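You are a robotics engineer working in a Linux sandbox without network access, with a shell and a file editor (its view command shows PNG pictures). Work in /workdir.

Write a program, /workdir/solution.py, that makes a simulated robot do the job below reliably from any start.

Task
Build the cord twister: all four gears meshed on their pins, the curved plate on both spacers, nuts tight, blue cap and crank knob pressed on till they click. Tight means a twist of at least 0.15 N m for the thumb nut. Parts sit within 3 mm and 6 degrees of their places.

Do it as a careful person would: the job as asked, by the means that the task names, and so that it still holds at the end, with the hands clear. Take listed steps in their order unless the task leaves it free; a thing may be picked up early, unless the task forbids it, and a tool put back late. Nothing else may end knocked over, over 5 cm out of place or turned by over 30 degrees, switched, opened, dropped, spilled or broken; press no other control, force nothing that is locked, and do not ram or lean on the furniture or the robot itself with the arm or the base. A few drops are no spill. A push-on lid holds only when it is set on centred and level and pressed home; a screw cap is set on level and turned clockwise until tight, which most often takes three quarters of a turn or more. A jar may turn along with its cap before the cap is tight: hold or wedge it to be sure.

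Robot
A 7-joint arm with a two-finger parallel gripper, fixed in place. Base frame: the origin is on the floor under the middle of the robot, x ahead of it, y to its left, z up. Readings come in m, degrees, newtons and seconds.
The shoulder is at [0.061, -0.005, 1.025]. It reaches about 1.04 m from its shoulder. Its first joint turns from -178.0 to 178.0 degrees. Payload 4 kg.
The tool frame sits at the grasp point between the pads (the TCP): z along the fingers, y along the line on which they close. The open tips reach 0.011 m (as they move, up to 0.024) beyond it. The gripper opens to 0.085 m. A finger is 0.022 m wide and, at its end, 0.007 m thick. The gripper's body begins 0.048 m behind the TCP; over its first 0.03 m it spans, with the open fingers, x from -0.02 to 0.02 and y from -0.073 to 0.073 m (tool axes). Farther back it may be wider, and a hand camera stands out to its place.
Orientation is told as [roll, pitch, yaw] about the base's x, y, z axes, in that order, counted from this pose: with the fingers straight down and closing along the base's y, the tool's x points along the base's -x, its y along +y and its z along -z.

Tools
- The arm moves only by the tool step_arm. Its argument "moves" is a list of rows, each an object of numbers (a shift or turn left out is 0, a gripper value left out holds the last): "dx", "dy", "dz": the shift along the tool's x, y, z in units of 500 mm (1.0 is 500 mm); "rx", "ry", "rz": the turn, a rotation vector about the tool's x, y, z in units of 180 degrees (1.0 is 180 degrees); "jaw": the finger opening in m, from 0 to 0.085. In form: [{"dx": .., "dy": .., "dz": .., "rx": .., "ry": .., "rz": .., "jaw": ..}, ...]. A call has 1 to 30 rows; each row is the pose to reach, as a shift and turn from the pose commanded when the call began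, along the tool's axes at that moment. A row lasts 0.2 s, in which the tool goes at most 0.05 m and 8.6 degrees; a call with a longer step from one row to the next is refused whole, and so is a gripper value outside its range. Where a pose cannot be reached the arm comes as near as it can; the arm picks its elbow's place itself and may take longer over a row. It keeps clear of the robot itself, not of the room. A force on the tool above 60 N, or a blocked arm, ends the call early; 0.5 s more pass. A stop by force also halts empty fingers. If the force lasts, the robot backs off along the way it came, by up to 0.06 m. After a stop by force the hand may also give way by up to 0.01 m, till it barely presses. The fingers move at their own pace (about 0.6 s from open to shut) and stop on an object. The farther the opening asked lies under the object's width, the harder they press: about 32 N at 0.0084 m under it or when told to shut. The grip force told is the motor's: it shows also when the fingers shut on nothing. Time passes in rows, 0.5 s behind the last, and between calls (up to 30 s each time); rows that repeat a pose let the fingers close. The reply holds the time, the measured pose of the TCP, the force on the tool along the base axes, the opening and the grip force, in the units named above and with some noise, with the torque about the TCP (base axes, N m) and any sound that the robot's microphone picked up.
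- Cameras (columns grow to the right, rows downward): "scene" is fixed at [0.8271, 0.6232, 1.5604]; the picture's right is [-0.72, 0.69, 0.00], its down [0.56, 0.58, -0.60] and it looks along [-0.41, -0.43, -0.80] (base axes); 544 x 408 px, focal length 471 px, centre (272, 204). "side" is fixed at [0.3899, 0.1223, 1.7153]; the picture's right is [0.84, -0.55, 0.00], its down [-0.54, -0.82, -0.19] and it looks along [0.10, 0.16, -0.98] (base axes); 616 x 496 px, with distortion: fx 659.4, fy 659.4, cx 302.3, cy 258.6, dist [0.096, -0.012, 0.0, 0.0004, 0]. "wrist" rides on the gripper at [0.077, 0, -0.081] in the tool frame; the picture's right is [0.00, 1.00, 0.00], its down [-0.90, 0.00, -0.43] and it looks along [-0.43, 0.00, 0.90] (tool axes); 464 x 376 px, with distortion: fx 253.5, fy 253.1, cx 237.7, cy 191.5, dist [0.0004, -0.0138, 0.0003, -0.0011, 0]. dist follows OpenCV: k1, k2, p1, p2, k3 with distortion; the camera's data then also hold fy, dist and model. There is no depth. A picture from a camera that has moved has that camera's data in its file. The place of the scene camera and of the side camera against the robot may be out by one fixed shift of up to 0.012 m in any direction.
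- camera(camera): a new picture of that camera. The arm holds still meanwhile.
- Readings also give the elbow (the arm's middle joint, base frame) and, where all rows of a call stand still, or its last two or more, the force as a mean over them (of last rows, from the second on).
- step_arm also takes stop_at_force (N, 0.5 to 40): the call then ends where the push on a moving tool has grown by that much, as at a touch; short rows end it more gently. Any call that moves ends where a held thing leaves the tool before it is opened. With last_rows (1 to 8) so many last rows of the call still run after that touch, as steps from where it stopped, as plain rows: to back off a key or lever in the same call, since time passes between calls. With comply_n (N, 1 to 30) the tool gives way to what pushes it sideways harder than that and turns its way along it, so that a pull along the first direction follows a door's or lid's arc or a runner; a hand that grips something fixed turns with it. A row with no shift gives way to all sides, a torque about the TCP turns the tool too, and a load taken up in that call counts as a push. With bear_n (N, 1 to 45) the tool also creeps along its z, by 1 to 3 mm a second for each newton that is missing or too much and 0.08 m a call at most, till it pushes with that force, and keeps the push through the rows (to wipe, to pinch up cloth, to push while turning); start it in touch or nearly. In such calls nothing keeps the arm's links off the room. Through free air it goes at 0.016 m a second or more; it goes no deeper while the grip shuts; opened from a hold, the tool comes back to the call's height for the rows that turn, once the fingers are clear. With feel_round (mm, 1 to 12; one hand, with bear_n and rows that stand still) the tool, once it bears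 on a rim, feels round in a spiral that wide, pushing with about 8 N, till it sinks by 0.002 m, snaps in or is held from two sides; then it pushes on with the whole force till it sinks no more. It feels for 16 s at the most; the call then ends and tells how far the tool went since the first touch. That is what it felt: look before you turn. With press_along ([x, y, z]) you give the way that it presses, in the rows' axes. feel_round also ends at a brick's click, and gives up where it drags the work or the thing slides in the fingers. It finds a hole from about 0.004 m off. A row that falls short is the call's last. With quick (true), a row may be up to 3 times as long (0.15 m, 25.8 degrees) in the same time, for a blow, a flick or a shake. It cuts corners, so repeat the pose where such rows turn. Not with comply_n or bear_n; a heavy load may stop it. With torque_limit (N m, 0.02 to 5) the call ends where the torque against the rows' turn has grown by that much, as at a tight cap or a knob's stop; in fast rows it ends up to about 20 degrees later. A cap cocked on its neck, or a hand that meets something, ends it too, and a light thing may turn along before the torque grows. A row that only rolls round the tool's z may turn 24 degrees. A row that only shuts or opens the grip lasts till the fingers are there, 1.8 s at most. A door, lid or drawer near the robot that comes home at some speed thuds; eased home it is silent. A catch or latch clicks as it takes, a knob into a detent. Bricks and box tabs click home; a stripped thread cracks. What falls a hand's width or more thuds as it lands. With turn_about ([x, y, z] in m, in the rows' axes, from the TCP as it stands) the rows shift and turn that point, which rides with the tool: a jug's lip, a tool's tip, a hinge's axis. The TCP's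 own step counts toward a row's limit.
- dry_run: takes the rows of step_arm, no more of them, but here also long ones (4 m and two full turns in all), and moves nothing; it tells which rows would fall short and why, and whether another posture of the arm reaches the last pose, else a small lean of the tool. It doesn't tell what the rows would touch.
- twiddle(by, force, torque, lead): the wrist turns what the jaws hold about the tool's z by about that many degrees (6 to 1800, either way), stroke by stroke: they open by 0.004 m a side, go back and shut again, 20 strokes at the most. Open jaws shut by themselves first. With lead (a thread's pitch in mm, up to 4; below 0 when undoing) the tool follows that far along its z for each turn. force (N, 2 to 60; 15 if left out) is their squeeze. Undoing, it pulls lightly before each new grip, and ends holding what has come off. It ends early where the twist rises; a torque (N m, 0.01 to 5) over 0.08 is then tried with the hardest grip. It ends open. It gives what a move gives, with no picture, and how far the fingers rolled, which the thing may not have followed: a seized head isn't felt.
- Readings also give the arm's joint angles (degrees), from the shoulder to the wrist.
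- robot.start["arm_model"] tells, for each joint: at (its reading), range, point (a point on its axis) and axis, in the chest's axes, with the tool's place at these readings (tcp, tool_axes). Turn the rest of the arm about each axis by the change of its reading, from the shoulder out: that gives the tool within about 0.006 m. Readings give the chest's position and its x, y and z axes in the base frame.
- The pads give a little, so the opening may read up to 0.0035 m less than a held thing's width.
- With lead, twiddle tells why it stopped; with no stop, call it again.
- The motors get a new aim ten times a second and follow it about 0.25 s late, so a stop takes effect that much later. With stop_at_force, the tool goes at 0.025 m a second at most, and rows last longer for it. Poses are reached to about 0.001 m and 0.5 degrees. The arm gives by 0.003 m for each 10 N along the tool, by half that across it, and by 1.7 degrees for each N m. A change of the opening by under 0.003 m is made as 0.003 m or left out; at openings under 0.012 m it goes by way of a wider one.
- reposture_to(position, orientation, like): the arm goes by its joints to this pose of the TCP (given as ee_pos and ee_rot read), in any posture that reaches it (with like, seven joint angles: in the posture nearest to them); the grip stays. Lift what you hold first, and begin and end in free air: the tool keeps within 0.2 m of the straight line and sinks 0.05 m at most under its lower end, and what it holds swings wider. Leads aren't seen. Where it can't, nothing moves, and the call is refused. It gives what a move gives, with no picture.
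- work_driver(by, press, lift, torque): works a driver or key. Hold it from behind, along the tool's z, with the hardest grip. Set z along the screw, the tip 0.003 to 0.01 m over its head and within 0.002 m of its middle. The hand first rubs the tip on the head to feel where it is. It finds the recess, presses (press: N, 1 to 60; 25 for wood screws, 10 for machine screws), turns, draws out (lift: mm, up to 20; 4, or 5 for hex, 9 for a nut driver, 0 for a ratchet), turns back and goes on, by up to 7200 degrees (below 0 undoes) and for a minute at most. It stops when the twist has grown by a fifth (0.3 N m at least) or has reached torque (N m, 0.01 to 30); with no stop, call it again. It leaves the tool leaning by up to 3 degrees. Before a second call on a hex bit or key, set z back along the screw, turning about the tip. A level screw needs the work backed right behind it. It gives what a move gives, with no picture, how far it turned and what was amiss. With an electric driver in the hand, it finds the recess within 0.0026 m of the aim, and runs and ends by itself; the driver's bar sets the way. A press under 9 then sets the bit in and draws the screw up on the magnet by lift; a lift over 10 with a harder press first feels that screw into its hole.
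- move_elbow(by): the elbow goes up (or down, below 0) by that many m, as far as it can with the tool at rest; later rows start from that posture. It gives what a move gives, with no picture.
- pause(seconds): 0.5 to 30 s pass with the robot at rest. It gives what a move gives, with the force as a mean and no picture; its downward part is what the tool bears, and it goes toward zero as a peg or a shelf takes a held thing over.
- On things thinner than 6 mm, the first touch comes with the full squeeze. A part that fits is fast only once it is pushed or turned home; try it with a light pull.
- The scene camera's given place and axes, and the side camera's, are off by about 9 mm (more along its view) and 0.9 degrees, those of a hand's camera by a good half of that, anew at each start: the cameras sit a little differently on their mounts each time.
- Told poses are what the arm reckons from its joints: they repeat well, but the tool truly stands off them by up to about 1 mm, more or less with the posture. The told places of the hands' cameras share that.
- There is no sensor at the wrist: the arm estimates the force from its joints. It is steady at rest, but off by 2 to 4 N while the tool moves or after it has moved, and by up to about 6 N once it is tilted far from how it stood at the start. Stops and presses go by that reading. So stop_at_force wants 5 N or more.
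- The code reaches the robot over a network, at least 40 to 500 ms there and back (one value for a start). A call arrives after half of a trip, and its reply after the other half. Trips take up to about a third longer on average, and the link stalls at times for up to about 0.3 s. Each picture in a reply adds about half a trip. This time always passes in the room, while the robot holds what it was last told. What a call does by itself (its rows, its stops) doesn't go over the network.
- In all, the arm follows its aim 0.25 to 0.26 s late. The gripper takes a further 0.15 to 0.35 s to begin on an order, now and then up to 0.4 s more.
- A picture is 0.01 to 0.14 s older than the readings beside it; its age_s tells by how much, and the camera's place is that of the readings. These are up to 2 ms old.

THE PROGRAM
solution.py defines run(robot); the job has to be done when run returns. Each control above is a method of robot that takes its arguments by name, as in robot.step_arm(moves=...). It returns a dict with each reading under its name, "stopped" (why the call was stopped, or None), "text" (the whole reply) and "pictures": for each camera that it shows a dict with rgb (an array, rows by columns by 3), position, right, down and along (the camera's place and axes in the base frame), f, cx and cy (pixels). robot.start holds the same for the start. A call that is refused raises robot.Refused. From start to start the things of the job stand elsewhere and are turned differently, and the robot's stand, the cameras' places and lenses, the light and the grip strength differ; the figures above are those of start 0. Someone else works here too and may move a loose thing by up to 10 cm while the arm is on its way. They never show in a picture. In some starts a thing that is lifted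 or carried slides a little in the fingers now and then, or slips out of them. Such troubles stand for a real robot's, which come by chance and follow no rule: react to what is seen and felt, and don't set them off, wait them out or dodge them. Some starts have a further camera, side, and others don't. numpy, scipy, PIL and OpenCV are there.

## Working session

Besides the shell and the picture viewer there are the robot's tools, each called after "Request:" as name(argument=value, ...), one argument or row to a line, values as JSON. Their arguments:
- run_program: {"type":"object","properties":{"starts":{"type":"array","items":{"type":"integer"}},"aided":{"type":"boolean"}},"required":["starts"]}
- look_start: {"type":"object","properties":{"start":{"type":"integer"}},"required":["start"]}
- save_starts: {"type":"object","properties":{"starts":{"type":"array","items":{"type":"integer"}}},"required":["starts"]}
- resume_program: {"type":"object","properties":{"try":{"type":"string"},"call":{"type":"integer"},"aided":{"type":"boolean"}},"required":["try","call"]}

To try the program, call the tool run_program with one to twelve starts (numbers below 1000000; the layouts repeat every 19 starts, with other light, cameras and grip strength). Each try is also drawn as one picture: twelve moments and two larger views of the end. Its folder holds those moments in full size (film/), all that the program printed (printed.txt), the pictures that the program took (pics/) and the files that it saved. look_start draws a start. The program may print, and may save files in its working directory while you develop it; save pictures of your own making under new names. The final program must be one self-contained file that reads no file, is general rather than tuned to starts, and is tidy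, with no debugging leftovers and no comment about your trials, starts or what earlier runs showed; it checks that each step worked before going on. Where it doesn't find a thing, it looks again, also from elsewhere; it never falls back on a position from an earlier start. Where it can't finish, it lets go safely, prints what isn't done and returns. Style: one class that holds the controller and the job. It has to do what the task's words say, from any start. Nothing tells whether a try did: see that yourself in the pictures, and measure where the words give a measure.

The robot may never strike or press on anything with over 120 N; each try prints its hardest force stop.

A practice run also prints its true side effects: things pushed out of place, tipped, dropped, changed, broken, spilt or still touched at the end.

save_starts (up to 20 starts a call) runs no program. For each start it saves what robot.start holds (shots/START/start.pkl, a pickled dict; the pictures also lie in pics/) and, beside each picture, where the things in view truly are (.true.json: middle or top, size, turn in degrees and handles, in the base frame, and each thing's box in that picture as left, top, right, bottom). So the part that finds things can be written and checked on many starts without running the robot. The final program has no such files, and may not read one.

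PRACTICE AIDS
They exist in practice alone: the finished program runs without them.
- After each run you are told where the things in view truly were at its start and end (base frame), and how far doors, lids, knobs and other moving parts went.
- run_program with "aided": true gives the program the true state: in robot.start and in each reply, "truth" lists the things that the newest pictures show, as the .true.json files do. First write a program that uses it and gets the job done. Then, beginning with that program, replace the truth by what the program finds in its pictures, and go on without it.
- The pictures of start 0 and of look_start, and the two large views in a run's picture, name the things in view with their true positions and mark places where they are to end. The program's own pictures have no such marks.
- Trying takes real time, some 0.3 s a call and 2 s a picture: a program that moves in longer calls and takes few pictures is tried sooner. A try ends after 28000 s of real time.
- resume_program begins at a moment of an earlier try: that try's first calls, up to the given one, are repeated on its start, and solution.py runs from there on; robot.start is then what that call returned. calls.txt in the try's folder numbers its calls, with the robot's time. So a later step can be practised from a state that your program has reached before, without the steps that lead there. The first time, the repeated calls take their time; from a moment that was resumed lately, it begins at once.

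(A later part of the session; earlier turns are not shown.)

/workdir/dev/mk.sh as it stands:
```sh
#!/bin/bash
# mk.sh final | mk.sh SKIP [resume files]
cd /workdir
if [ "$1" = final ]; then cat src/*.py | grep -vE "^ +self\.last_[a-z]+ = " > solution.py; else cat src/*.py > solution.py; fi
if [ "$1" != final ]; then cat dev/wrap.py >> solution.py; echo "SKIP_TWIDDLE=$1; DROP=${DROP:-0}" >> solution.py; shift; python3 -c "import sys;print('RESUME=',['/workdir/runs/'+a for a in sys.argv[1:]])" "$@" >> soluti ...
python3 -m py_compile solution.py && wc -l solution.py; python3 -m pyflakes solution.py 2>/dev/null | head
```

```bash
cd /workdir; cat src/a_geom.py src/b_shape.py src/c_vision.py | head -360
```

```text
"""Builds the cord twister from its loose parts.

The parts are found with the wrist camera by fitting their known shapes to the edges in its
pictures.  Each one is set upright if need be, taken from above, and put on its pin by feel.
Lengths are in metres and angles in degrees; shapes are written in millimetres.
"""
from itertools import product
from types import SimpleNamespace as Record

import cv2
import numpy as np
from scipy import ndimage
from scipy.spatial.transform import Rotation

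MM = 0.001
UP = np.array([0.0, 0.0, 1.0])
TOOL_DOWN = np.diag([-1.0, 1.0, -1.0])


# ---------------------------------------------------------------- frames

def unit(v):
    v = np.asarray(v, float)
    return v / np.maximum(np.linalg.norm(v, axis=-1, keepdims=True), 1e-12)


def wrap(angle, period=360.0):
    return (angle + period / 2) % period - period / 2


def turn(vector):
    """Rotation matrix of a rotation vector in degrees."""
    return cv2.Rodrigues(np.radians(np.asarray(vector, float)))[0]


def turn_vector(matrix):
    return Rotation.from_matrix(matrix[:3, :3]).as_rotvec(degrees=True)


def frame(position=(0, 0, 0), axes=None):
    pose = np.eye(4)
    pose[:3, 3] = position
    if axes is not None:
        pose[:3, :3] = axes
    return pose


def spin(angle):
    return frame(axes=turn([0, 0, angle]))


def inverse(pose):
    return frame(-pose[:3, :3].T @ pose[:3, 3], pose[:3, :3].T)


def apply(pose, points):
    return np.asarray(points, float) @ pose[:3, :3].T + pose[:3, 3]


def shifted(pose, by):
    return frame(pose[:3, 3] + by, pose[:3, :3])


def nudged(pose, step):
    """The pose moved in its own axes by six numbers: millimetres, then degrees."""
    return pose @ frame(np.asarray(step[:3]) * MM, turn(step[3:6]))


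def heading(v):
    return np.degrees(np.arctan2(v[1], v[0]))


def direction(angle):
    return np.array([np.cos(np.radians(angle)), np.sin(np.radians(angle)), 0.0])


def angle_between(a, b):
    return np.degrees(np.arccos(np.clip(unit(a) @ unit(b), -1, 1)))


def tilt_of(pose):
    return angle_between(pose[:3, 2], UP)


def swing(a, b):
    """The least rotation that takes direction a to direction b."""
    axis = np.cross(a, b)
    if np.linalg.norm(axis) < 1e-9:
        axis = np.cross(a, [1.0, 0.3, 0.1])
    return turn(unit(axis) * angle_between(a, b))


def tool_axes(yaw, lean=0.0):
    """Fingers down; a positive lean swings the fingertips toward the camera's side."""
    return turn([0, 0, yaw]) @ TOOL_DOWN @ turn([0, lean, 0])


# ---------------------------------------------------------------- shapes

def circle(radius, z, centre=(0.0, 0.0), gap=1.2 * MM):
    """Points on a level circle, with their tangents."""
    a = np.linspace(0, 2 * np.pi, max(10, int(2 * np.pi * radius / gap)), endpoint=False)
    c, s = np.cos(a), np.sin(a)
    return np.c_[centre[0] + radius * c, centre[1] + radius * s, z + 0 * a, -s, c, 0 * a]


def segment(a, b, gap=1.2 * MM):
    """Points on a straight line, with their tangents."""
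    a, b = np.asarray(a, float), np.asarray(b, float)
    n = max(1, int(round(np.linalg.norm(b - a) / gap)))
    t = (np.arange(n)[:, None] + 0.5) / n
    return np.c_[a + t * (b - a), np.tile(unit(b - a), (n, 1))]


def lathe(profile, rims=(), at=(0, 0)):
    """A turned solid from (radius, height) pairs, with the circles that show as edges."""
    at = np.array(at, float) * MM
    creases = {index: circle(r * MM, z * MM, at) for index, (r, z) in enumerate(profile[:-1])
               if index and (r, z) not in rims}
    profile = np.array(profile, float) * MM
    return Record(profile=profile, at=at, outline=None, low=profile[0, 1], high=profile[-1, 1],
                  edges=[circle(r * MM, z * MM, at) for r, z in rims], creases=creases)


def prism(outline, low, high, holes=(), gap=1.2, ribbed=False):
    """An upright solid from its outline and its (x, y, radius) holes."""
    outline, low, high = np.array(outline, float) * MM, low * MM, high * MM
    edges = [circle(r * MM, high, (x * MM, y * MM)) for x, y, r in holes]
    for z in (high, low):
        edges += [segment([*a, z], [*b, z], gap * MM)
                  for a, b in zip(outline, np.roll(outline, -1, 0))]
    cell, corner = 0.2 * MM, outline.min(0) - MM
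    size = np.ceil((outline.max(0) + MM - corner) / cell).astype(int)
    mask = np.zeros(size[::-1], np.uint8)
    cv2.fillPoly(mask, [np.round((outline - corner) / cell).astype(np.int32)], 1)
    inward = cv2.distanceTransform(mask, cv2.DIST_L2, 3) * cell
    return Record(outline=outline, low=low, high=high, edges=edges, inward=inward,
                  corner=corner, cell=cell, bevel=0.0, ribbed=ribbed)


def slab(outline, low, high, bevel):
    """A prism with rounded top edges, which show clearly only where they are its horizon."""
    solid = prism(outline, low, high - bevel)
    solid.edges, solid.bevel = [], bevel * MM
    return solid


def toothed(count, flank):
    """Outline of a gear with a tooth along x, from (radius, half width) pairs up one flank."""
    flank = np.array(flank, float)
    half = np.arcsin(flank[:, 1] / flank[:, 0])
    angles = np.r_[-half, half[::-1]] + 2 * np.pi / count * np.arange(count)[:, None]
    radii = np.r_[flank[:, 0], flank[::-1, 0]]
    return np.c_[(radii * np.cos(angles)).ravel(), (radii * np.sin(angles)).ravel()]


def box_outline(length, width, at=(0, 0)):
    return np.array([[-1, -1], [1, -1], [1, 1], [-1, 1]]) * [length / 2, width / 2] + at


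def inside(solids, points, margin=0.0):
    """Which points lie in the solids, deeper than the margin."""
    hit = np.zeros(points.shape[:-1], bool)
    z = points[..., 2]
    for solid in solids:
        near = (z > solid.low + margin) & (z < solid.high - margin)
        p = points[near]
        if solid.outline is None:
            radius = np.interp(p[:, 2], solid.profile[:, 1], solid.profile[:, 0])
            hit[near] |= np.hypot(*(p[:, :2] - solid.at).T) < radius - margin
        else:
            i = np.round((p[:, :2] - solid.corner) / solid.cell).astype(int)
            i = np.clip(i, 0, np.array(solid.inward.shape[::-1]) - 1)
            hit[near] |= solid.inward[i[:, 1], i[:, 0]] > max(margin, 0)
    return hit


def horizon(solid, eye):
    """The lines along which a turned solid's surface turns away from the eye."""
    away = eye[:2] - solid.at
    edges, limits = [], []
    for (r0, z0), (r1, z1) in zip(solid.profile, solid.profile[1:]):
        cosine = (r0 + (r1 - r0) / (z1 - z0) * (eye[2] - z0)) / (np.hypot(*away) + 1e-9)
        limits.append(cosine)
        for side in (-1, 1) if abs(cosine) < 1 and z1 - z0 > 0.5 * MM else ():
            e = direction(heading(away) + side * np.degrees(np.arccos(cosine)))[:2]
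            edges.append(segment([*(solid.at + r0 * e), z0], [*(solid.at + r1 * e), z1]))
    for index, ring in solid.creases.items():
        cosines = unit(ring[:, :2] - solid.at) @ unit(away)
        edges.append(ring[(cosines > limits[index - 1]) != (cosines > limits[index])])
    return edges


def upright_horizon(solid, eye):
    """The upright edges at which a prism's side turns away from an eye that is near its level."""
    sides = np.roll(solid.outline, -1, 0) - solid.outline
    facing = ((eye[:2] - solid.outline) * sides[:, ::-1]) @ (1, -1) > 0
    convex = (np.roll(sides, 1, 0) * sides[:, ::-1]) @ (1, -1) > 0
    level = abs(unit(eye)[2]) < 0.7
    return [segment([*corner, solid.low], [*corner, solid.high])
            for corner in solid.outline[(facing != np.roll(facing, 1)) & convex & level]]


RAY_STEPS = np.r_[0.8, 1.6, 2.6, np.arange(4, 50, 2.0)] * MM


def visible_edges(solids, eye):
    """Edge points and tangents (n x 6) that an eye sees, all in the shape's own frame."""
    edges = []
    for solid in solids:
        edges += solid.edges
        if solid.outline is None:
            edges += horizon(solid, eye)
        elif solid.bevel:
            for a, b in zip(solid.outline, np.roll(solid.outline, -1, 0)):
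                a, b = np.r_[a, solid.high], np.r_[b, solid.high]
                along = unit(b - a)
                out = np.cross(along, UP)
                if (eye - a) @ out < -5 * MM:
                    shift = solid.bevel * (unit(np.cross(along, eye - a)) - out)
                    edges.append(segment(a + shift + 3 * MM * along, b + shift - 3 * MM * along,
                                         2.5 * MM))
        elif solid.ribbed:
            edges += upright_horizon(solid, eye)
    edges = np.vstack(edges)
    return edges[~hidden(solids, edges[:, :3], eye)]


def hidden(solids, points, eye):
    rays = points[:, None] + RAY_STEPS[:, None] * unit(eye - points)[:, None]
    return inside(solids, rays, 0.3 * MM).any(1)


# ---------------------------------------------------------------- pictures

def make_view(picture):
    """A picture with its lens and its told place."""
    axes = np.c_[picture["right"], picture["down"], picture["along"]]
    told = frame(picture["position"], Rotation.from_matrix(axes).as_matrix())
    return Record(rgb=np.asarray(picture["rgb"], np.float32), told=told, pose=told, cover=None,
                  focal=np.array([picture["f"], picture.get("fy", picture["f"])]),
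                  centre=np.array([picture["cx"], picture["cy"]]) - 0.5,
                  lens=np.array(picture.get("dist", np.zeros(5)), float))


def pixels(view, local):
    """Pixels of points that are given in the camera's frame."""
    depth = np.maximum(local[..., 2], 0.005)
    x, y = np.clip(local[..., 0] / depth, -1.6, 1.6), np.clip(local[..., 1] / depth, -1.6, 1.6)
    k1, k2, p1, p2, k3 = view.lens
    r2 = x * x + y * y
    gain = 1 + r2 * (k1 + r2 * (k2 + r2 * k3))
    u = x * gain + 2 * p1 * x * y + p2 * (r2 + 2 * x * x)
    v = y * gain + p1 * (r2 + 2 * y * y) + 2 * p2 * x * y
    return np.stack([u, v], -1) * view.focal + view.centre


def project(view, points):
    return pixels(view, apply(inverse(view.pose), points))


def sample(image, uv, border=cv2.BORDER_REPLICATE):
    """The image at the pixels uv (rows x columns x 2)."""
    return cv2.remap(image, uv.astype(np.float32), None, cv2.INTER_LINEAR, borderMode=border)


def in_sight(view, uv, depth=1.0):
    """Which pixels lie in the picture with nothing known to be nearer than depth."""
    size = np.array(view.rgb.shape[1::-1])
    seen = ((uv > 2) & (uv < size - 3)).all(-1)
    if view.cover is not None:
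        i = np.clip(np.round(uv).astype(int), 0, size - 1)
        seen &= view.cover[i[..., 1], i[..., 0]] > depth
    return seen


def disc(radius):
    return cv2.getStructuringElement(cv2.MORPH_ELLIPSE, (2 * int(radius) + 1,) * 2)


def covered(view, parts):
    """A copy of the view in which these parts hide what lies behind them."""
    depth = np.full(view.cover.shape, 9, np.float32)
    for part in parts:
        local = apply(inverse(view.pose) @ part.pose, part.kind.skin)
        uv = np.round(pixels(view, local)).astype(int)
        inner = ((uv >= 0) & (uv < depth.shape[::-1])).all(1)
        np.minimum.at(depth, (uv[inner, 1], uv[inner, 0]), local[inner, 2] + 3 * MM)
    return Record(**{**vars(view), "cover": np.minimum(view.cover, cv2.erode(depth, disc(3)))})


def trace(view, local, edges):
    """Pixels and unit normals of edge points; local is the shape's pose seen from the camera."""
    points = apply(local, edges[:, :3])
    uv = pixels(view, points)
    along = pixels(view, points + 0.1 * MM * edges[:, 3:] @ local[:3, :3].T) - uv
    return uv, unit(along) @ [[0, 1], [-1, 0]]


def seek_edges(view, uv, normal, reach):
    """Offset along each normal of the best edge within reach, and that edge's contrast."""
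    offsets = np.arange(-np.ceil(reach) - 1.5, np.ceil(reach) + 1.6, 0.5)
    spots = uv[:, None] + offsets[:, None] * normal[:, None]
    side = (normal @ [[0, 0.7], [-0.7, 0]])[:, None]
    colour = (sample(view.rgb, spots + side) + sample(view.rgb, spots - side)) / 2
    change = np.linalg.norm(colour[:, 4:] - colour[:, :-4], axis=2)
    offsets, mid = offsets[3:-3], change[:, 1:-1]
    contrast = mid / (colour.mean((1, 2))[:, None] + 40)
    peak = (mid >= change[:, :-2]) & (mid >= change[:, 2:])
    merit = peak * np.sqrt(contrast) * np.exp(-0.5 * (offsets / (0.7 * reach)) ** 2)
    rows, best = np.arange(len(uv)), merit.argmax(1)
    left, top, right = (change[rows, best + k] for k in range(3))
    fine = np.clip(0.25 * (right - left) / np.maximum(2 * top - left - right, 1e-6), -0.25, 0.25)
    return offsets[best] + fine, contrast[rows, best] * peak[rows, best]


def fit_edges(layout, values, sigma, reaches=(5, 3.5, 2.5, 2, 1.5, 1.5), prior=None):
    """Adjusts the values until the shapes' edges lie on the pictures' edges.

    layout(values) lists (view, solids, pose of the solids seen from the camera).  sigma holds
    the values near the prior.  Returns the values and, for each entry, the share of edge
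    points that found an edge.
    """
    values, sigma = np.array(values, float), np.asarray(sigma, float)
    prior = values.copy() if prior is None else np.asarray(prior, float)
    for reach in reaches:
        entries = layout(values)
        moved = [layout(values + 0.02 * row) for row in np.eye(len(values))]
        normal_matrix, gradient = np.diag(1 / sigma ** 2), (prior - values) / sigma ** 2
        shares = []
        for k, (view, solids, local) in enumerate(entries):
            edges = visible_edges(solids, inverse(local)[:3, 3])
            uv, normal = trace(view, local, edges)
            seen = in_sight(view, uv, apply(local, edges[:, :3])[:, 2])
            if seen.sum() < 8:
                shares.append(np.nan)
                continue
            edges, uv, normal = edges[seen], uv[seen], normal[seen]
            offset, contrast = seek_edges(view, uv, normal, reach)
            slope = np.zeros((len(uv), len(values)))
            for j, other in enumerate(moved):
                if not np.array_equal(other[k][2], local):
                    step = pixels(view, apply(other[k][2], edges[:, :3])) - uv
                    slope[:, j] = (step * normal).sum(1) / 0.02
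            trust = contrast ** 2 / (contrast ** 2 + 0.13 ** 2)
            weight = trust / (1 + (offset / (0.4 * reach)) ** 2)
            normal_matrix += slope.T @ (slope * weight[:, None])
            gradient += slope.T @ (weight * offset)
            shares.append(np.mean(trust * np.exp(-0.5 * (offset / 0.7) ** 2)))
        values += 1.3 * np.linalg.solve(normal_matrix, gradient)
    return values, np.array(shares)
```

```bash
cd /workdir; export OMP_NUM_THREADS=1; dev/mk.sh final; awk 'length>100' solution.py | wc -l; grep -c "self.last_[a-z]* =" solution.py; grep -n "last_" solution.py; python3 dev/fake.py 5 | tail -2; rm -rf /tmp/f_start*/rgb; cp -r src /tmp/src_031; cp solution.py dev/final_031.py
```

```text
2421 solution.py
0
0
2020:    def last_look_at(self, part):
2043:        goal = self.last_look_at(part) @ move.grasp
The cord twister is built.
real 16.456749200820923
```

Request:
run_program(
  starts=[400,401,402,403,404,405,406,407,408,409,410,411],
)

```text
start 400: the program ran to its end; ended at 1178 s after 608 calls; force stops 0; side effects: none; picture: runs/031_start400/film.png
truly, at the start (base frame, m): twister base middle [0.525, 0.383, 0.788], turned -45.0 degrees; big red gear middle [0.409, 0.491, 0.773], turned 16.0 degrees; white hook gear middle [0.461, 0.29, 0.782], turned -55.0 degrees; white hook gear middle [0.572, 0.202, 0.782], turned -33.0 degrees; white hook gear middle [0.748, 0.169, 0.773], turned -139.0 degrees; black spacer middle [0.246, 0.506, 0.757], turned 12.0 degrees; black spacer middle [0.377, 0.651, 0.757], turned -154.0 degrees; curved keeper plate middle [0.682, 0.258, 0.77], turned -135.0 degrees; thumb nut middle [0.642, 0.129, 0.762], turned 46.0 degrees; thumb nut middle [0.595, 0.462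, 0.761], turned -30.0 degrees; blue hub cap middle [0.351, 0.437, 0.766], turned 71.0 degrees; crank knob middle [0.433, 0.35, 0.767], turned 63.0 degrees; grey felt board middle [0.52, 0.379, 0.76], turned -45.0 degrees; winder crank middle [0.676, 0.492, 0.837], turned to 0.0 degrees (shut 0.0, open 360.0); counter key middle [0.578, 0.553, 0.807], slid to -0.0 (shut 0.0, open 0.005); number wheel middle [0.56, 0.566, 0.777], turned to -0.0 degrees (shut 0.0, open 360.0)
truly, at the end (base frame, m): twister base middle [0.524, 0.384, 0.788], turned -45.0 degrees; big red gear middle [0.516, 0.375, 0.796], turned -125.0 degrees; white hook gear middle [0.516, 0.427, 0.805], turned -25.0 degrees; white hook gear middle [0.552, 0.412, 0.805], turned -139.0 degrees; white hook gear middle [0.567, 0.375, 0.805], turned -42.0 degrees; black spacer middle [0.551, 0.335, 0.788], turned -2.0 degrees; black spacer middle [0.475, 0.411, 0.788], turned -126.0 degrees; curved keeper plate middle [0.533, 0.393, 0.798], turned -45.0 degrees; thumb nut middle [0.551, 0.335, 0.808], turned 69.0 degrees; thumb nut middle [0.475, 0.411, 0.808], turned 175.0 degrees; blue hub cap middle [0.515, 0.375, 0.818], turned 136.0 degrees; crank knob middle [0.502, 0.355, 0.813], turned -112.0 degrees; grey felt board middle [0.519, 0.379, 0.76], turned -45.0 degrees; winder crank middle [0.676, 0.492, 0.837], turned to 0.0 degrees (shut 0.0, open 360.0); counter key middle [0.578, 0.553, 0.807], slid to -0.0 (shut 0.0, open 0.005); number wheel middle [0.56, 0.566, 0.777], turned to -0.0 degrees (shut 0.0, open 360.0)
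truly, parts that move: winder crank turns from 0 (shut) to 360 (open) degrees: 0 at the start, 0 to 0 on the way, 0 at the end; counter key slides from 0 (shut) to 5 (open) mm: -0 at the start, -0 to -0 on the way, -0 at the end; number wheel turns from 0 (shut) to 360 (open) degrees: -0 at the start, -0 to -0 on the way, -0 at the end; yellow weft row slides from 0 (shut) to 90 (open) mm: 60 at the start, 60 to 60 on the way, 60 at the end; winder spindle turns from 0 (shut) to 360 (open) degrees: 0 at the start, 0 to 0 on the way, 0 at the end; kitchen scale tare button slides from 0 (shut) to 2 (open) mm: -0 at the start, -0 to -0 on the way, -0 at the end
crank knob: the fingers met something beside the crank knob
The cord twister is built.

start 401: the program ran to its end; ended at 1202 s after 577 calls; force stops 0; side effects: none; picture: runs/031_start401/film.png
truly, at the start (base frame, m): twister base middle [0.525, 0.383, 0.788], turned -45.0 degrees; big red gear middle [0.272, 0.564, 0.764], turned 40.0 degrees; white hook gear middle [0.675, 0.363, 0.782], turned 138.0 degrees; white hook gear middle [0.331, 0.419, 0.782], turned -133.0 degrees; white hook gear middle [0.61, 0.459, 0.778], turned 162.0 degrees; black spacer middle [0.382, 0.659, 0.757], turned 25.0 degrees; black spacer middle [0.34, 0.628, 0.757], turned -172.0 degrees; curved keeper plate middle [0.682, 0.258, 0.77], turned -135.0 degrees; thumb nut middle [0.755, 0.19, 0.757], turned 75.0 degrees; thumb nut middle [0.655, 0.149, 0.761], turned -8.0 degrees; blue hub cap middle [0.421, 0.538, 0.766], turned 159.0 degrees; crank knob middle [0.546, 0.494, 0.765], turned 47.0 degrees; grey felt board middle [0.52, 0.379, 0.76], turned -45.0 degrees; counter key middle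 [0.578, 0.553, 0.807], slid to -0.0 (shut 0.0, open 0.005); number wheel middle [0.56, 0.566, 0.777], turned to -0.0 degrees (shut 0.0, open 360.0); row counter middle [0.565, 0.566, 0.775], turned -45.0 degrees
truly, at the end (base frame, m): twister base middle [0.524, 0.383, 0.788], turned -45.0 degrees; big red gear middle [0.516, 0.375, 0.796], turned -114.0 degrees; white hook gear middle [0.567, 0.375, 0.805], turned -30.0 degrees; white hook gear middle [0.516, 0.427, 0.805], turned -119.0 degrees; white hook gear middle [0.552, 0.411, 0.805], turned 123.0 degrees; black spacer middle [0.476, 0.411, 0.788], turned -82.0 degrees; black spacer middle [0.551, 0.335, 0.788], turned -101.0 degrees; curved keeper plate middle [0.534, 0.393, 0.798], turned -45.0 degrees; thumb nut middle [0.552, 0.335, 0.808], turned 67.0 degrees; thumb nut middle [0.476, 0.411, 0.808], turned 8.0 degrees; blue hub cap middle [0.516, 0.375, 0.818], turned 115.0 degrees; crank knob middle [0.506, 0.352, 0.813], turned -117.0 degrees; grey felt board middle [0.52, 0.379, 0.76], turned -45.0 degrees; winder crank middle [0.676, 0.492, 0.837], turned to 0.0 degrees (shut 0.0, open 360.0); counter key middle [0.578, 0.553, 0.807], slid to -0.0 (shut 0.0, open 0.005); number wheel middle [0.56, 0.566, 0.777], turned to -0.0 degrees (shut 0.0, open 360.0)
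truly, parts that move: counter key slides from 0 (shut) to 5 (open) mm: -0 at the start, -0 to -0 on the way, -0 at the end; number wheel turns from 0 (shut) to 360 (open) degrees: -0 at the start, -0 to -0 on the way, -0 at the end; winder crank turns from 0 (shut) to 360 (open) degrees: 0 at the start, 0 to 0 on the way, 0 at the end; winder spindle turns from 0 (shut) to 360 (open) degrees: 0 at the start, 0 to 0 on the way, 0 at the end; kitchen scale tare button slides from 0 (shut) to 2 (open) mm: -0 at the start, -0 to -0 on the way, -0 at the end
big red gear: the big red gear slipped out of the fingers
The cord twister is built.

start 402: the program ran to its end; ended at 1127 s after 494 calls; force stops 0; side effects: none; picture: runs/031_start402/film.png
truly, at the start (base frame, m): twister base middle [0.601, 0.303, 0.788], turned -44.0 degrees; big red gear middle [0.482, 0.562, 0.77], turned -162.0 degrees; white hook gear middle [0.504, 0.245, 0.782], turned -73.0 degrees; white hook gear middle [0.684, 0.21, 0.782], turned -44.0 degrees; white hook gear middle [0.593, 0.172, 0.782], turned 98.0 degrees; black spacer middle [0.712, 0.323, 0.766], turned 162.0 degrees; black spacer middle [0.438, 0.464, 0.766], turned -49.0 degrees; curved keeper plate middle [0.76, 0.179, 0.77], turned -134.0 degrees; thumb nut middle [0.671, 0.362, 0.766], turned -120.0 degrees; thumb nut middle [0.667, 0.093, 0.766], turned -30.0 degrees; blue hub cap middle [0.617, 0.411, 0.766], turned -166.0 degrees; crank knob middle [0.372, 0.488, 0.758], turned -67.0 degrees; grey felt board middle [0.596, 0.298, 0.76], turned -44.0 degrees; counter key middle [0.649, 0.483, 0.807], slid to -0.0 (shut 0.0, open 0.005); winder crank middle [0.746, 0.422, 0.837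], turned to 0.0 degrees (shut 0.0, open 360.0); number wheel middle [0.63, 0.495, 0.777], turned to -0.0 degrees (shut 0.0, open 360.0)
truly, at the end (base frame, m): twister base middle [0.601, 0.302, 0.788], turned -44.0 degrees; big red gear middle [0.593, 0.294, 0.796], turned -144.0 degrees; white hook gear middle [0.592, 0.346, 0.805], turned 23.0 degrees; white hook gear middle [0.644, 0.294, 0.805], turned 77.0 degrees; white hook gear middle [0.629, 0.331, 0.805], turned 52.0 degrees; black spacer middle [0.552, 0.33, 0.788], turned 114.0 degrees; black spacer middle [0.629, 0.254, 0.788], turned 28.0 degrees; curved keeper plate middle [0.611, 0.312, 0.798], turned -44.0 degrees; thumb nut middle [0.552, 0.33, 0.808], turned 109.0 degrees; thumb nut middle [0.629, 0.254, 0.808], turned -122.0 degrees; blue hub cap middle [0.593, 0.294, 0.818], turned 159.0 degrees; crank knob middle [0.573, 0.279, 0.813], turned 164.0 degrees; grey felt board middle [0.597, 0.298, 0.76], turned -44.0 degrees; winder crank middle [0.746, 0.422, 0.837], turned to 0.0 degrees (shut 0.0, open 360.0); counter key middle [0.649, 0.483, 0.807], slid to -0.0 (shut 0.0, open 0.005); number wheel middle [0.63, 0.495, 0.777], turned to -0.0 degrees (shut 0.0, open 360.0)
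truly, parts that move: counter key slides from 0 (shut) to 5 (open) mm: -0 at the start, -0 to -0 on the way, -0 at the end; winder crank turns from 0 (shut) to 360 (open) degrees: 0 at the start, 0 to 0 on the way, 0 at the end; number wheel turns from 0 (shut) to 360 (open) degrees: -0 at the start, -0 to -0 on the way, -0 at the end; winder spindle turns from 0 (shut) to 360 (open) degrees: 0 at the start, 0 to 0 on the way, 0 at the end; kitchen scale tare button slides from 0 (shut) to 2 (open) mm: -0 at the start, -0 to -0 on the way, -0 at the end
The cord twister is built.

start 403: the program ran to its end; ended at 1243 s after 579 calls; force stops 0; side effects: none; picture: runs/031_start403/film.png
truly, at the start (base frame, m): twister base middle [0.525, 0.383, 0.788], turned -45.0 degrees; big red gear middle [0.292, 0.588, 0.764], turned -43.0 degrees; white hook gear middle [0.698, 0.123, 0.773], turned -21.0 degrees; white hook gear middle [0.551, 0.174, 0.777], turned 163.0 degrees; white hook gear middle [0.667, 0.374, 0.782], turned -129.0 degrees; black spacer middle [0.432, 0.353, 0.766], turned 96.0 degrees; black spacer middle [0.447, 0.598, 0.766], turned 51.0 degrees; curved keeper plate middle [0.682, 0.258, 0.77], turned -135.0 degrees; thumb nut middle [0.559, 0.253, 0.766], turned -52.0 degrees; thumb nut middle [0.625, 0.163, 0.766], turned -45.0 degrees; blue hub cap middle [0.36, 0.483, 0.766], turned 172.0 degrees; crank knob middle [0.37, 0.654, 0.759], turned 29.0 degrees
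truly, at the end (base frame, m): twister base middle [0.525, 0.384, 0.788], turned -45.0 degrees; big red gear middle [0.517, 0.376, 0.796], turned -124.0 degrees; white hook gear middle [0.553, 0.412, 0.805], turned 1.0 degrees; white hook gear middle [0.517, 0.428, 0.805], turned -168.0 degrees; white hook gear middle [0.569, 0.376, 0.805], turned -117.0 degrees; black spacer middle [0.552, 0.336, 0.788], turned -172.0 degrees; black spacer middle [0.477, 0.412, 0.788], turned 148.0 degrees; curved keeper plate middle [0.535, 0.394, 0.798], turned -45.0 degrees; thumb nut middle [0.477, 0.412, 0.808], turned -112.0 degrees; thumb nut middle [0.553, 0.336, 0.808], turned -64.0 degrees; blue hub cap middle [0.517, 0.376, 0.818], turned 146.0 degrees; crank knob middle [0.503, 0.356, 0.813], turned 173.0 degrees; grey felt board middle [0.52, 0.379, 0.76], turned -45.0 degrees; winder crank middle [0.676, 0.492, 0.837], turned to 0.0 degrees (shut 0.0, open 360.0); counter key middle [0.578, 0.553, 0.807], slid to -0.0 (shut 0.0, open 0.005); number wheel middle [0.56, 0.566, 0.777], turned to -0.0 degrees (shut 0.0, open 360.0)
truly, parts that move: counter key slides from 0 (shut) to 5 (open) mm: -0 at the start, -0 to -0 on the way, -0 at the end; number wheel turns from 0 (shut) to 360 (open) degrees: -0 at the start, -0 to -0 on the way, -0 at the end; winder crank turns from 0 (shut) to 360 (open) degrees: 0 at the start, 0 to 0 on the way, 0 at the end; yellow weft row slides from 0 (shut) to 90 (open) mm: 60 at the start, 60 to 60 on the way, 60 at the end; winder spindle turns from 0 (shut) to 360 (open) degrees: 0 at the start, 0 to 0 on the way, 0 at the end; kitchen scale tare button slides from 0 (shut) to 2 (open) mm: -0 at the start, -0 to -0 on the way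, -0 at the end
black spacer: the black spacer slipped out of the fingers
The cord twister is built.

start 404: the program ran to its end; ended at 1975 s after 922 calls; force stops 0; side effects: none; picture: runs/031_start404/film.png
truly, at the start (base frame, m): twister base middle [0.312, 0.525, 0.788], turned -45.0 degrees; big red gear middle [0.214, 0.729, 0.773], turned -110.0 degrees; white hook gear middle [0.382, 0.613, 0.778], turned -58.0 degrees; white hook gear middle [0.421, 0.554, 0.782], turned -157.0 degrees; white hook gear middle [0.279, 0.424, 0.782], turned -141.0 degrees; black spacer middle [0.156, 0.627, 0.766], turned 133.0 degrees; black spacer middle [0.095, 0.612, 0.766], turned -81.0 degrees; curved keeper plate middle [0.47, 0.4, 0.77], turned -135.0 degrees; thumb nut middle [0.412, 0.264, 0.761], turned 26.0 degrees; thumb nut middle [0.598, 0.395, 0.757], turned -122.0 degrees; blue hub cap middle [0.162, 0.493, 0.759], turned 117.0 degrees; crank knob middle [0.067, 0.653, 0.762], turned 18.0 degrees
truly, at the end (base frame, m): twister base middle [0.313, 0.523, 0.788], turned -44.0 degrees; big red gear middle [0.305, 0.514, 0.796], turned -134.0 degrees; white hook gear middle [0.34, 0.552, 0.805], turned -40.0 degrees; white hook gear middle [0.356, 0.516, 0.805], turned 95.0 degrees; white hook gear middle [0.303, 0.566, 0.805], turned -66.0 degrees; black spacer middle [0.263, 0.55, 0.788], turned 150.0 degrees; black spacer middle [0.341, 0.476, 0.788], turned -172.0 degrees; curved keeper plate middle [0.322, 0.533, 0.798], turned -44.0 degrees; thumb nut middle [0.263, 0.549, 0.808], turned -160.0 degrees; thumb nut middle [0.342, 0.475, 0.808], turned -127.0 degrees; blue hub cap middle [0.304, 0.514, 0.818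], turned 49.0 degrees; crank knob middle [0.288, 0.497, 0.813], turned -4.0 degrees; grey felt board middle [0.308, 0.52, 0.76], turned -45.0 degrees; winder crank middle [0.464, 0.634, 0.837], turned to 0.0 degrees (shut 0.0, open 360.0); counter key middle [0.366, 0.695, 0.807], slid to -0.0 (shut 0.0, open 0.005); number wheel middle [0.347, 0.707, 0.777], turned to -0.0 degrees (shut 0.0, open 360.0)
truly, parts that move: winder crank turns from 0 (shut) to 360 (open) degrees: 0 at the start, 0 to 0 on the way, 0 at the end; counter key slides from 0 (shut) to 5 (open) mm: -0 at the start, -0 to -0 on the way, -0 at the end; number wheel turns from 0 (shut) to 360 (open) degrees: -0 at the start, -0 to -0 on the way, -0 at the end; yellow weft row slides from 0 (shut) to 90 (open) mm: 60 at the start, 60 to 60 on the way, 60 at the end; winder spindle turns from 0 (shut) to 360 (open) degrees: 0 at the start, 0 to 0 on the way, 0 at the end; kitchen scale tare button slides from 0 (shut) to 2 (open) mm: -0 at the start, -0 to -0 on the way, -0 at the end
curved plate: the curved plate slipped out of the fingers
curved plate: the white hook gear is no longer on its pin
thumb nut: the fingers missed the thumb nut
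thumb nut: the thumb nut didn't find its place
The cord twister is built.

start 405: the program ran to its end; ended at 1058 s after 511 calls; force stops 0; side effects: none; picture: runs/031_start405/film.png
truly, at the start (base frame, m): twister base middle [0.56, 0.348, 0.788], turned -45.0 degrees; big red gear middle [0.477, 0.47, 0.773], turned 135.0 degrees; white hook gear middle [0.834, 0.193, 0.773], turned 51.0 degrees; white hook gear middle [0.766, 0.141, 0.773], turned 175.0 degrees; white hook gear middle [0.54, 0.231, 0.782], turned 61.0 degrees; black spacer middle [0.416, 0.424, 0.766], turned 64.0 degrees; black spacer middle [0.343, 0.427, 0.766], turned -1.0 degrees; curved keeper plate middle [0.718, 0.223, 0.77], turned -135.0 degrees; thumb nut middle [0.401, 0.366, 0.766], turned 123.0 degrees; thumb nut middle [0.696, 0.073, 0.757], turned -160.0 degrees; blue hub cap middle [0.6, 0.466, 0.759], turned -42.0 degrees; crank knob middle [0.355, 0.563, 0.758], turned -152.0 degrees
truly, at the end (base frame, m): twister base middle [0.56, 0.347, 0.788], turned -45.0 degrees; big red gear middle [0.551, 0.339, 0.796], turned -124.0 degrees; white hook gear middle [0.588, 0.375, 0.805], turned -34.0 degrees; white hook gear middle [0.603, 0.339, 0.805], turned -5.0 degrees; white hook gear middle [0.551, 0.39, 0.805], turned -96.0 degrees; black spacer middle [0.587, 0.298, 0.788], turned 137.0 degrees; black spacer middle [0.511, 0.375, 0.788], turned 44.0 degrees; curved keeper plate middle [0.569, 0.357, 0.798], turned -45.0 degrees; thumb nut middle [0.587, 0.299, 0.808], turned 44.0 degrees; thumb nut middle [0.511, 0.375, 0.808], turned 90.0 degrees; blue hub cap middle [0.551, 0.339, 0.818], turned -82.0 degrees; crank knob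 middle [0.538, 0.319, 0.813], turned -163.0 degrees; grey felt board middle [0.555, 0.343, 0.76], turned -45.0 degrees; winder crank middle [0.711, 0.457, 0.837], turned to 0.0 degrees (shut 0.0, open 360.0); counter key middle [0.614, 0.518, 0.807], slid to -0.0 (shut 0.0, open 0.005); number wheel middle [0.595, 0.531, 0.777], turned to -0.0 degrees (shut 0.0, open 360.0)
truly, parts that move: counter key slides from 0 (shut) to 5 (open) mm: -0 at the start, -0 to -0 on the way, -0 at the end; number wheel turns from 0 (shut) to 360 (open) degrees: -0 at the start, -0 to -0 on the way, -0 at the end; winder crank turns from 0 (shut) to 360 (open) degrees: 0 at the start, 0 to 0 on the way, 0 at the end; winder spindle turns from 0 (shut) to 360 (open) degrees: 0 at the start, 0 to 0 on the way, 0 at the end; kitchen scale tare button slides from 0 (shut) to 2 (open) mm: -0 at the start, -0 to -0 on the way, -0 at the end; yellow weft row slides from 0 (shut) to 90 (open) mm: 60 at the start, 60 to 60 on the way, 60 at the end
The cord twister is built.

start 406: the program ran to its end; ended at 1015 s after 475 calls; force stops 0; side effects: none; picture: runs/031_start406/film.png
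truly, at the start (base frame, m): twister base middle [0.505, 0.321, 0.787], turned -134.0 degrees; big red gear middle [0.408, 0.458, 0.773], turned 63.0 degrees; white hook gear middle [0.689, 0.301, 0.782], turned -45.0 degrees; white hook gear middle [0.589, 0.203, 0.782], turned -4.0 degrees; white hook gear middle [0.748, 0.112, 0.773], turned 88.0 degrees; black spacer middle [0.616, 0.444, 0.757], turned -24.0 degrees; black spacer middle [0.387, 0.364, 0.766], turned 65.0 degrees; curved keeper plate middle [0.718, 0.223, 0.77], turned -135.0 degrees; thumb nut middle [0.689, 0.07, 0.757], turned 89.0 degrees; thumb nut middle [0.64, 0.388, 0.766], turned 58.0 degrees; blue hub cap middle [0.407, 0.606, 0.757], turned 98.0 degrees; crank knob middle [0.28, 0.463, 0.759], turned 178.0 degrees; sponge middle [0.056, 0.75, 0.766]
truly, at the end (base frame, m): twister base middle [0.504, 0.319, 0.787], turned -135.0 degrees; big red gear middle [0.496, 0.327, 0.795], turned 116.0 degrees; white hook gear middle [0.532, 0.291, 0.804], turned -122.0 degrees; white hook gear middle [0.547, 0.327, 0.805], turned 65.0 degrees; white hook gear middle [0.496, 0.275, 0.803], turned 156.0 degrees; black spacer middle [0.456, 0.292, 0.786], turned -178.0 degrees; black spacer middle [0.531, 0.368, 0.788], turned 61.0 degrees; curved keeper plate middle [0.513, 0.309, 0.797], turned -135.0 degrees; thumb nut middle [0.531, 0.368, 0.808], turned -147.0 degrees; thumb nut middle [0.455, 0.291, 0.806], turned 47.0 degrees; blue hub cap middle [0.495, 0.327, 0.817], turned -27.0 degrees; crank knob middle [0.485, 0.349, 0.812], turned 118.0 degrees; grey felt board middle [0.555, 0.343, 0.76], turned -45.0 degrees; counter key middle [0.614, 0.518, 0.807], slid to -0.0 (shut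 0.0, open 0.005); number wheel middle [0.595, 0.531, 0.777], turned to -0.0 degrees (shut 0.0, open 360.0); row counter middle [0.601, 0.531, 0.775], turned -45.0 degrees
truly, parts that move: counter key slides from 0 (shut) to 5 (open) mm: -0 at the start, -0 to -0 on the way, -0 at the end; number wheel turns from 0 (shut) to 360 (open) degrees: -0 at the start, -0 to -0 on the way, -0 at the end; winder crank turns from 0 (shut) to 360 (open) degrees: 0 at the start, 0 to 0 on the way, 0 at the end; winder spindle turns from 0 (shut) to 360 (open) degrees: 0 at the start, 0 to 0 on the way, 0 at the end; kitchen scale tare button slides from 0 (shut) to 2 (open) mm: -0 at the start, -0 to -0 on the way, -0 at the end
The cord twister is built.

start 407: the program ran to its end; ended at 1190 s after 538 calls; force stops 0; side effects: none; picture: runs/031_start407/film.png
truly, at the start (base frame, m): twister base middle [0.489, 0.419, 0.788], turned -45.0 degrees; big red gear middle [0.247, 0.607, 0.764], turned 92.0 degrees; white hook gear middle [0.367, 0.505, 0.782], turned 149.0 degrees; white hook gear middle [0.763, 0.257, 0.773], turned 61.0 degrees; white hook gear middle [0.547, 0.236, 0.782], turned 35.0 degrees; black spacer middle [0.389, 0.395, 0.766], turned 159.0 degrees; black spacer middle [0.601, 0.466, 0.757], turned 20.0 degrees; curved keeper plate middle [0.647, 0.294, 0.77], turned -135.0 degrees; thumb nut middle [0.611, 0.175, 0.761], turned -94.0 degrees; thumb nut middle [0.334, 0.419, 0.766], turned 18.0 degrees; blue hub cap middle [0.443, 0.331, 0.766], turned -59.0 degrees; crank knob middle [0.458, 0.607, 0.758], turned 61.0 degrees
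truly, at the end (base frame, m): twister base middle [0.489, 0.419, 0.788], turned -45.0 degrees; big red gear middle [0.481, 0.411, 0.796], turned -165.0 degrees; white hook gear middle [0.517, 0.447, 0.805], turned 136.0 degrees; white hook gear middle [0.533, 0.411, 0.805], turned 163.0 degrees; white hook gear middle [0.481, 0.463, 0.805], turned -143.0 degrees; black spacer middle [0.44, 0.447, 0.788], turned 114.0 degrees; black spacer middle [0.516, 0.371, 0.788], turned -63.0 degrees; curved keeper plate middle [0.498, 0.429, 0.798], turned -45.0 degrees; thumb nut middle [0.44, 0.447, 0.808], turned 87.0 degrees; thumb nut middle [0.517, 0.371, 0.808], turned 53.0 degrees; blue hub cap middle [0.481, 0.411, 0.818], turned -74.0 degrees; crank knob middle [0.457, 0.404, 0.813], turned 92.0 degrees; grey felt board middle [0.484, 0.414, 0.76], turned -45.0 degrees; winder crank middle [0.64, 0.528, 0.837], turned to 0.0 degrees (shut 0.0, open 360.0); counter key middle [0.543, 0.589, 0.807], slid to -0.0 (shut 0.0, open 0.005); number wheel middle [0.524, 0.601, 0.777], turned to -0.0 degrees (shut 0.0, open 360.0)
truly, parts that move: counter key slides from 0 (shut) to 5 (open) mm: -0 at the start, -0 to -0 on the way, -0 at the end; number wheel turns from 0 (shut) to 360 (open) degrees: -0 at the start, -0 to -0 on the way, -0 at the end; winder crank turns from 0 (shut) to 360 (open) degrees: 0 at the start, 0 to 0 on the way, 0 at the end; yellow weft row slides from 0 (shut) to 90 (open) mm: 60 at the start, 60 to 60 on the way, 60 at the end; winder spindle turns from 0 (shut) to 360 (open) degrees: 0 at the start, 0 to 0 on the way, 0 at the end; kitchen scale tare button slides from 0 (shut) to 2 (open) mm: -0 at the start, -0 to -0 on the way, -0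 at the end
The cord twister is built.

start 408: the program ran to its end; ended at 1022 s after 477 calls; force stops 0; side effects: none; picture: runs/031_start408/film.png
truly, at the start (base frame, m): twister base middle [0.489, 0.348, 0.788], turned -45.0 degrees; big red gear middle [0.308, 0.605, 0.764], turned -146.0 degrees; white hook gear middle [0.678, 0.109, 0.773], turned -65.0 degrees; white hook gear middle [0.543, 0.455, 0.778], turned 54.0 degrees; white hook gear middle [0.532, 0.157, 0.782], turned 157.0 degrees; black spacer middle [0.425, 0.571, 0.757], turned -68.0 degrees; black spacer middle [0.252, 0.444, 0.766], turned -175.0 degrees; curved keeper plate middle [0.647, 0.223, 0.77], turned -135.0 degrees; thumb nut middle [0.43, 0.275, 0.766], turned 174.0 degrees; thumb nut middle [0.623, 0.056, 0.757], turned 134.0 degrees; blue hub cap middle [0.26, 0.398, 0.757], turned 132.0 degrees; crank knob middle [0.385, 0.272, 0.758], turned -122.0 degrees; grey felt board middle [0.484, 0.343, 0.76], turned -45.0 degrees
truly, at the end (base frame, m): twister base middle [0.49, 0.347, 0.788], turned -45.0 degrees; big red gear middle [0.482, 0.339, 0.796], turned -123.0 degrees; white hook gear middle [0.533, 0.339, 0.805], turned 29.0 degrees; white hook gear middle [0.518, 0.375, 0.805], turned 38.0 degrees; white hook gear middle [0.481, 0.39, 0.805], turned -168.0 degrees; black spacer middle [0.441, 0.374, 0.788], turned 29.0 degrees; black spacer middle [0.518, 0.299, 0.788], turned -180.0 degrees; curved keeper plate middle [0.499, 0.357, 0.798], turned -45.0 degrees; thumb nut middle [0.441, 0.375, 0.808], turned 93.0 degrees; thumb nut middle [0.517, 0.299, 0.808], turned 170.0 degrees; blue hub cap middle [0.481, 0.339,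 0.818], turned 128.0 degrees; crank knob middle [0.468, 0.318, 0.813], turned 162.0 degrees; grey felt board middle [0.485, 0.343, 0.76], turned -45.0 degrees; winder crank middle [0.64, 0.457, 0.837], turned to 0.0 degrees (shut 0.0, open 360.0); counter key middle [0.543, 0.518, 0.807], slid to -0.0 (shut 0.0, open 0.005); number wheel middle [0.524, 0.531, 0.777], turned to -0.0 degrees (shut 0.0, open 360.0)
truly, parts that move: counter key slides from 0 (shut) to 5 (open) mm: -0 at the start, -0 to -0 on the way, -0 at the end; number wheel turns from 0 (shut) to 360 (open) degrees: -0 at the start, -0 to -0 on the way, -0 at the end; winder crank turns from 0 (shut) to 360 (open) degrees: 0 at the start, 0 to 0 on the way, 0 at the end; yellow weft row slides from 0 (shut) to 90 (open) mm: 60 at the start, 60 to 60 on the way, 60 at the end; winder spindle turns from 0 (shut) to 360 (open) degrees: 0 at the start, 0 to 0 on the way, 0 at the end; kitchen scale tare button slides from 0 (shut) to 2 (open) mm: -0 at the start, -0 to -0 on the way, -0 at the end
The cord twister is built.

start 409: the program ran to its end; ended at 1140 s after 510 calls; force stops 0; side effects: none; picture: runs/031_start409/film.png
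truly, at the start (base frame, m): twister base middle [0.563, 0.345, 0.788], turned -44.0 degrees; big red gear middle [0.379, 0.599, 0.764], turned 50.0 degrees; white hook gear middle [0.515, 0.522, 0.782], turned 53.0 degrees; white hook gear middle [0.696, 0.375, 0.778], turned -120.0 degrees; white hook gear middle [0.445, 0.283, 0.778], turned 119.0 degrees; black spacer middle [0.403, 0.388, 0.766], turned 40.0 degrees; black spacer middle [0.502, 0.275, 0.766], turned -164.0 degrees; curved keeper plate middle [0.724, 0.224, 0.77], turned -134.0 degrees; thumb nut middle [0.638, 0.258, 0.766], turned 140.0 degrees; thumb nut middle [0.772, 0.142, 0.757], turned -128.0 degrees; blue hub cap middle [0.405, 0.448, 0.766], turned 100.0 degrees; crank knob middle [0.537, 0.248, 0.767], turned -18.0 degrees; sponge middle [0.057, 0.75, 0.766]
truly, at the end (base frame, m): twister base middle [0.563, 0.345, 0.788], turned -44.0 degrees; big red gear middle [0.554, 0.337, 0.796], turned -133.0 degrees; white hook gear middle [0.554, 0.389, 0.805], turned 107.0 degrees; white hook gear middle [0.591, 0.374, 0.805], turned -154.0 degrees; white hook gear middle [0.607, 0.338, 0.805], turned 125.0 degrees; black spacer middle [0.591, 0.298, 0.788], turned 97.0 degrees; black spacer middle [0.514, 0.372, 0.788], turned -178.0 degrees; curved keeper plate middle [0.573, 0.355, 0.798], turned -44.0 degrees; thumb nut middle [0.514, 0.372, 0.808], turned 140.0 degrees; thumb nut middle [0.592, 0.297, 0.808], turned -31.0 degrees; blue hub cap middle [0.555, 0.337, 0.818], turned 86.0 degrees; crank knob middle [0.538, 0.319, 0.813], turned -166.0 degrees; grey felt board middle [0.559, 0.34, 0.76], turned -44.0 degrees; winder crank middle [0.711, 0.457, 0.837], turned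 to 0.0 degrees (shut 0.0, open 360.0); counter key middle [0.614, 0.518, 0.807], slid to -0.0 (shut 0.0, open 0.005); number wheel middle [0.595, 0.53, 0.777], turned to -0.0 degrees (shut 0.0, open 360.0)
truly, parts that move: counter key slides from 0 (shut) to 5 (open) mm: -0 at the start, -0 to -0 on the way, -0 at the end; number wheel turns from 0 (shut) to 360 (open) degrees: -0 at the start, -0 to -0 on the way, -0 at the end; winder crank turns from 0 (shut) to 360 (open) degrees: 0 at the start, 0 to 0 on the way, 0 at the end; winder spindle turns from 0 (shut) to 360 (open) degrees: 0 at the start, 0 to 0 on the way, 0 at the end; kitchen scale tare button slides from 0 (shut) to 2 (open) mm: -0 at the start, -0 to -0 on the way, -0 at the end
The cord twister is built.

start 410: the program ran to its end; ended at 1087 s after 486 calls; force stops 0; side effects: none; picture: runs/031_start410/film.png
truly, at the start (base frame, m): twister base middle [0.603, 0.34, 0.788], turned -134.0 degrees; big red gear middle [0.328, 0.464, 0.764], turned -61.0 degrees; white hook gear middle [0.725, 0.265, 0.782], turned -45.0 degrees; white hook gear middle [0.626, 0.166, 0.782], turned -112.0 degrees; white hook gear middle [0.694, 0.104, 0.782], turned 46.0 degrees; black spacer middle [0.517, 0.508, 0.766], turned -143.0 degrees; black spacer middle [0.493, 0.401, 0.766], turned 56.0 degrees; curved keeper plate middle [0.753, 0.188, 0.77], turned -135.0 degrees; thumb nut middle [0.516, 0.218, 0.758], turned 102.0 degrees; thumb nut middle [0.786, 0.081, 0.757], turned -79.0 degrees; blue hub cap middle [0.441, 0.347, 0.766], turned -127.0 degrees; crank knob middle [0.423, 0.445, 0.767], turned 35.0 degrees; grey felt board middle [0.59, 0.308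, 0.76], turned -45.0 degrees
truly, at the end (base frame, m): twister base middle [0.603, 0.34, 0.788], turned -133.0 degrees; big red gear middle [0.595, 0.348, 0.796], turned 132.0 degrees; white hook gear middle [0.596, 0.296, 0.805], turned 7.0 degrees; white hook gear middle [0.632, 0.312, 0.805], turned 161.0 degrees; white hook gear middle [0.647, 0.349, 0.805], turned 27.0 degrees; black spacer middle [0.556, 0.311, 0.788], turned -76.0 degrees; black spacer middle [0.629, 0.389, 0.788], turned -29.0 degrees; curved keeper plate middle [0.614, 0.331, 0.798], turned -133.0 degrees; thumb nut middle [0.63, 0.389, 0.808], turned -28.0 degrees; thumb nut middle [0.556, 0.311, 0.808], turned 72.0 degrees; blue hub cap middle [0.595, 0.348, 0.818], turned -147.0 degrees; crank knob middle [0.579, 0.366, 0.813], turned -65.0 degrees; grey felt board middle [0.591, 0.308, 0.76], turned -45.0 degrees; winder crank middle [0.746, 0.422, 0.837], turned to 0.0 degrees (shut 0.0, open 360.0); counter key middle [0.649, 0.483, 0.807], slid to -0.0 (shut 0.0, open 0.005); number wheel middle [0.63, 0.495, 0.777], turned to -0.0 degrees (shut 0.0, open 360.0)
truly, parts that move: counter key slides from 0 (shut) to 5 (open) mm: -0 at the start, -0 to -0 on the way, -0 at the end; number wheel turns from 0 (shut) to 360 (open) degrees: -0 at the start, -0 to -0 on the way, -0 at the end; winder crank turns from 0 (shut) to 360 (open) degrees: 0 at the start, 0 to 0 on the way, 0 at the end; winder spindle turns from 0 (shut) to 360 (open) degrees: 0 at the start, 0 to 0 on the way, 0 at the end; kitchen scale tare button slides from 0 (shut) to 2 (open) mm: -0 at the start, -0 to -0 on the way, -0 at the end
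The cord twister is built.

start 411: the program ran to its end; ended at 1032 s after 474 calls; force stops 0; side effects: none; picture: runs/031_start411/film.png
truly, at the start (base frame, m): twister base middle [0.529, 0.311, 0.788], turned -45.0 degrees; big red gear middle [0.446, 0.433, 0.773], turned 135.0 degrees; white hook gear middle [0.676, 0.301, 0.782], turned -122.0 degrees; white hook gear middle [0.395, 0.343, 0.782], turned -25.0 degrees; white hook gear middle [0.744, 0.105, 0.773], turned 51.0 degrees; black spacer middle [0.564, 0.095, 0.757], turned 117.0 degrees; black spacer middle [0.57, 0.193, 0.766], turned -169.0 degrees; curved keeper plate middle [0.687, 0.186, 0.77], turned -135.0 degrees; thumb nut middle [0.598, 0.062, 0.757], turned -140.0 degrees; thumb nut middle [0.477, 0.183, 0.757], turned 172.0 degrees; blue hub cap middle [0.288, 0.493, 0.757], turned -53.0 degrees; crank knob middle [0.342, 0.366, 0.767], turned 129.0 degrees
truly, at the end (base frame, m): twister base middle [0.529, 0.31, 0.788], turned -45.0 degrees; big red gear middle [0.521, 0.301, 0.796], turned -112.0 degrees; white hook gear middle [0.573, 0.302, 0.805], turned -69.0 degrees; white hook gear middle [0.52, 0.354, 0.805], turned -13.0 degrees; white hook gear middle [0.557, 0.338, 0.805], turned -23.0 degrees; black spacer middle [0.48, 0.337, 0.788], turned 7.0 degrees; black spacer middle [0.557, 0.261, 0.788], turned -91.0 degrees; curved keeper plate middle [0.539, 0.319, 0.798], turned -45.0 degrees; thumb nut middle [0.557, 0.261, 0.808], turned 135.0 degrees; thumb nut middle [0.48, 0.337, 0.808], turned 165.0 degrees; blue hub cap middle [0.521, 0.301, 0.818], turned -79.0 degrees; crank knob middle [0.512, 0.278, 0.813], turned -64.0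 degrees; grey felt board middle [0.524, 0.305, 0.76], turned -45.0 degrees; winder crank middle [0.676, 0.422, 0.837], turned to 0.0 degrees (shut 0.0, open 360.0); counter key middle [0.578, 0.482, 0.807], slid to -0.0 (shut 0.0, open 0.005); number wheel middle [0.56, 0.495, 0.777], turned to -0.0 degrees (shut 0.0, open 360.0)
truly, parts that move: counter key slides from 0 (shut) to 5 (open) mm: -0 at the start, -0 to -0 on the way, -0 at the end; number wheel turns from 0 (shut) to 360 (open) degrees: -0 at the start, -0 to -0 on the way, -0 at the end; winder crank turns from 0 (shut) to 360 (open) degrees: 0 at the start, 0 to 0 on the way, 0 at the end; yellow weft row slides from 0 (shut) to 90 (open) mm: 60 at the start, 60 to 60 on the way, 60 at the end; winder spindle turns from 0 (shut) to 360 (open) degrees: 0 at the start, 0 to 0 on the way, 0 at the end; kitchen scale tare button slides from 0 (shut) to 2 (open) mm: -0 at the start, -0 to -0 on the way, -0 at the end
The cord twister is built.
```

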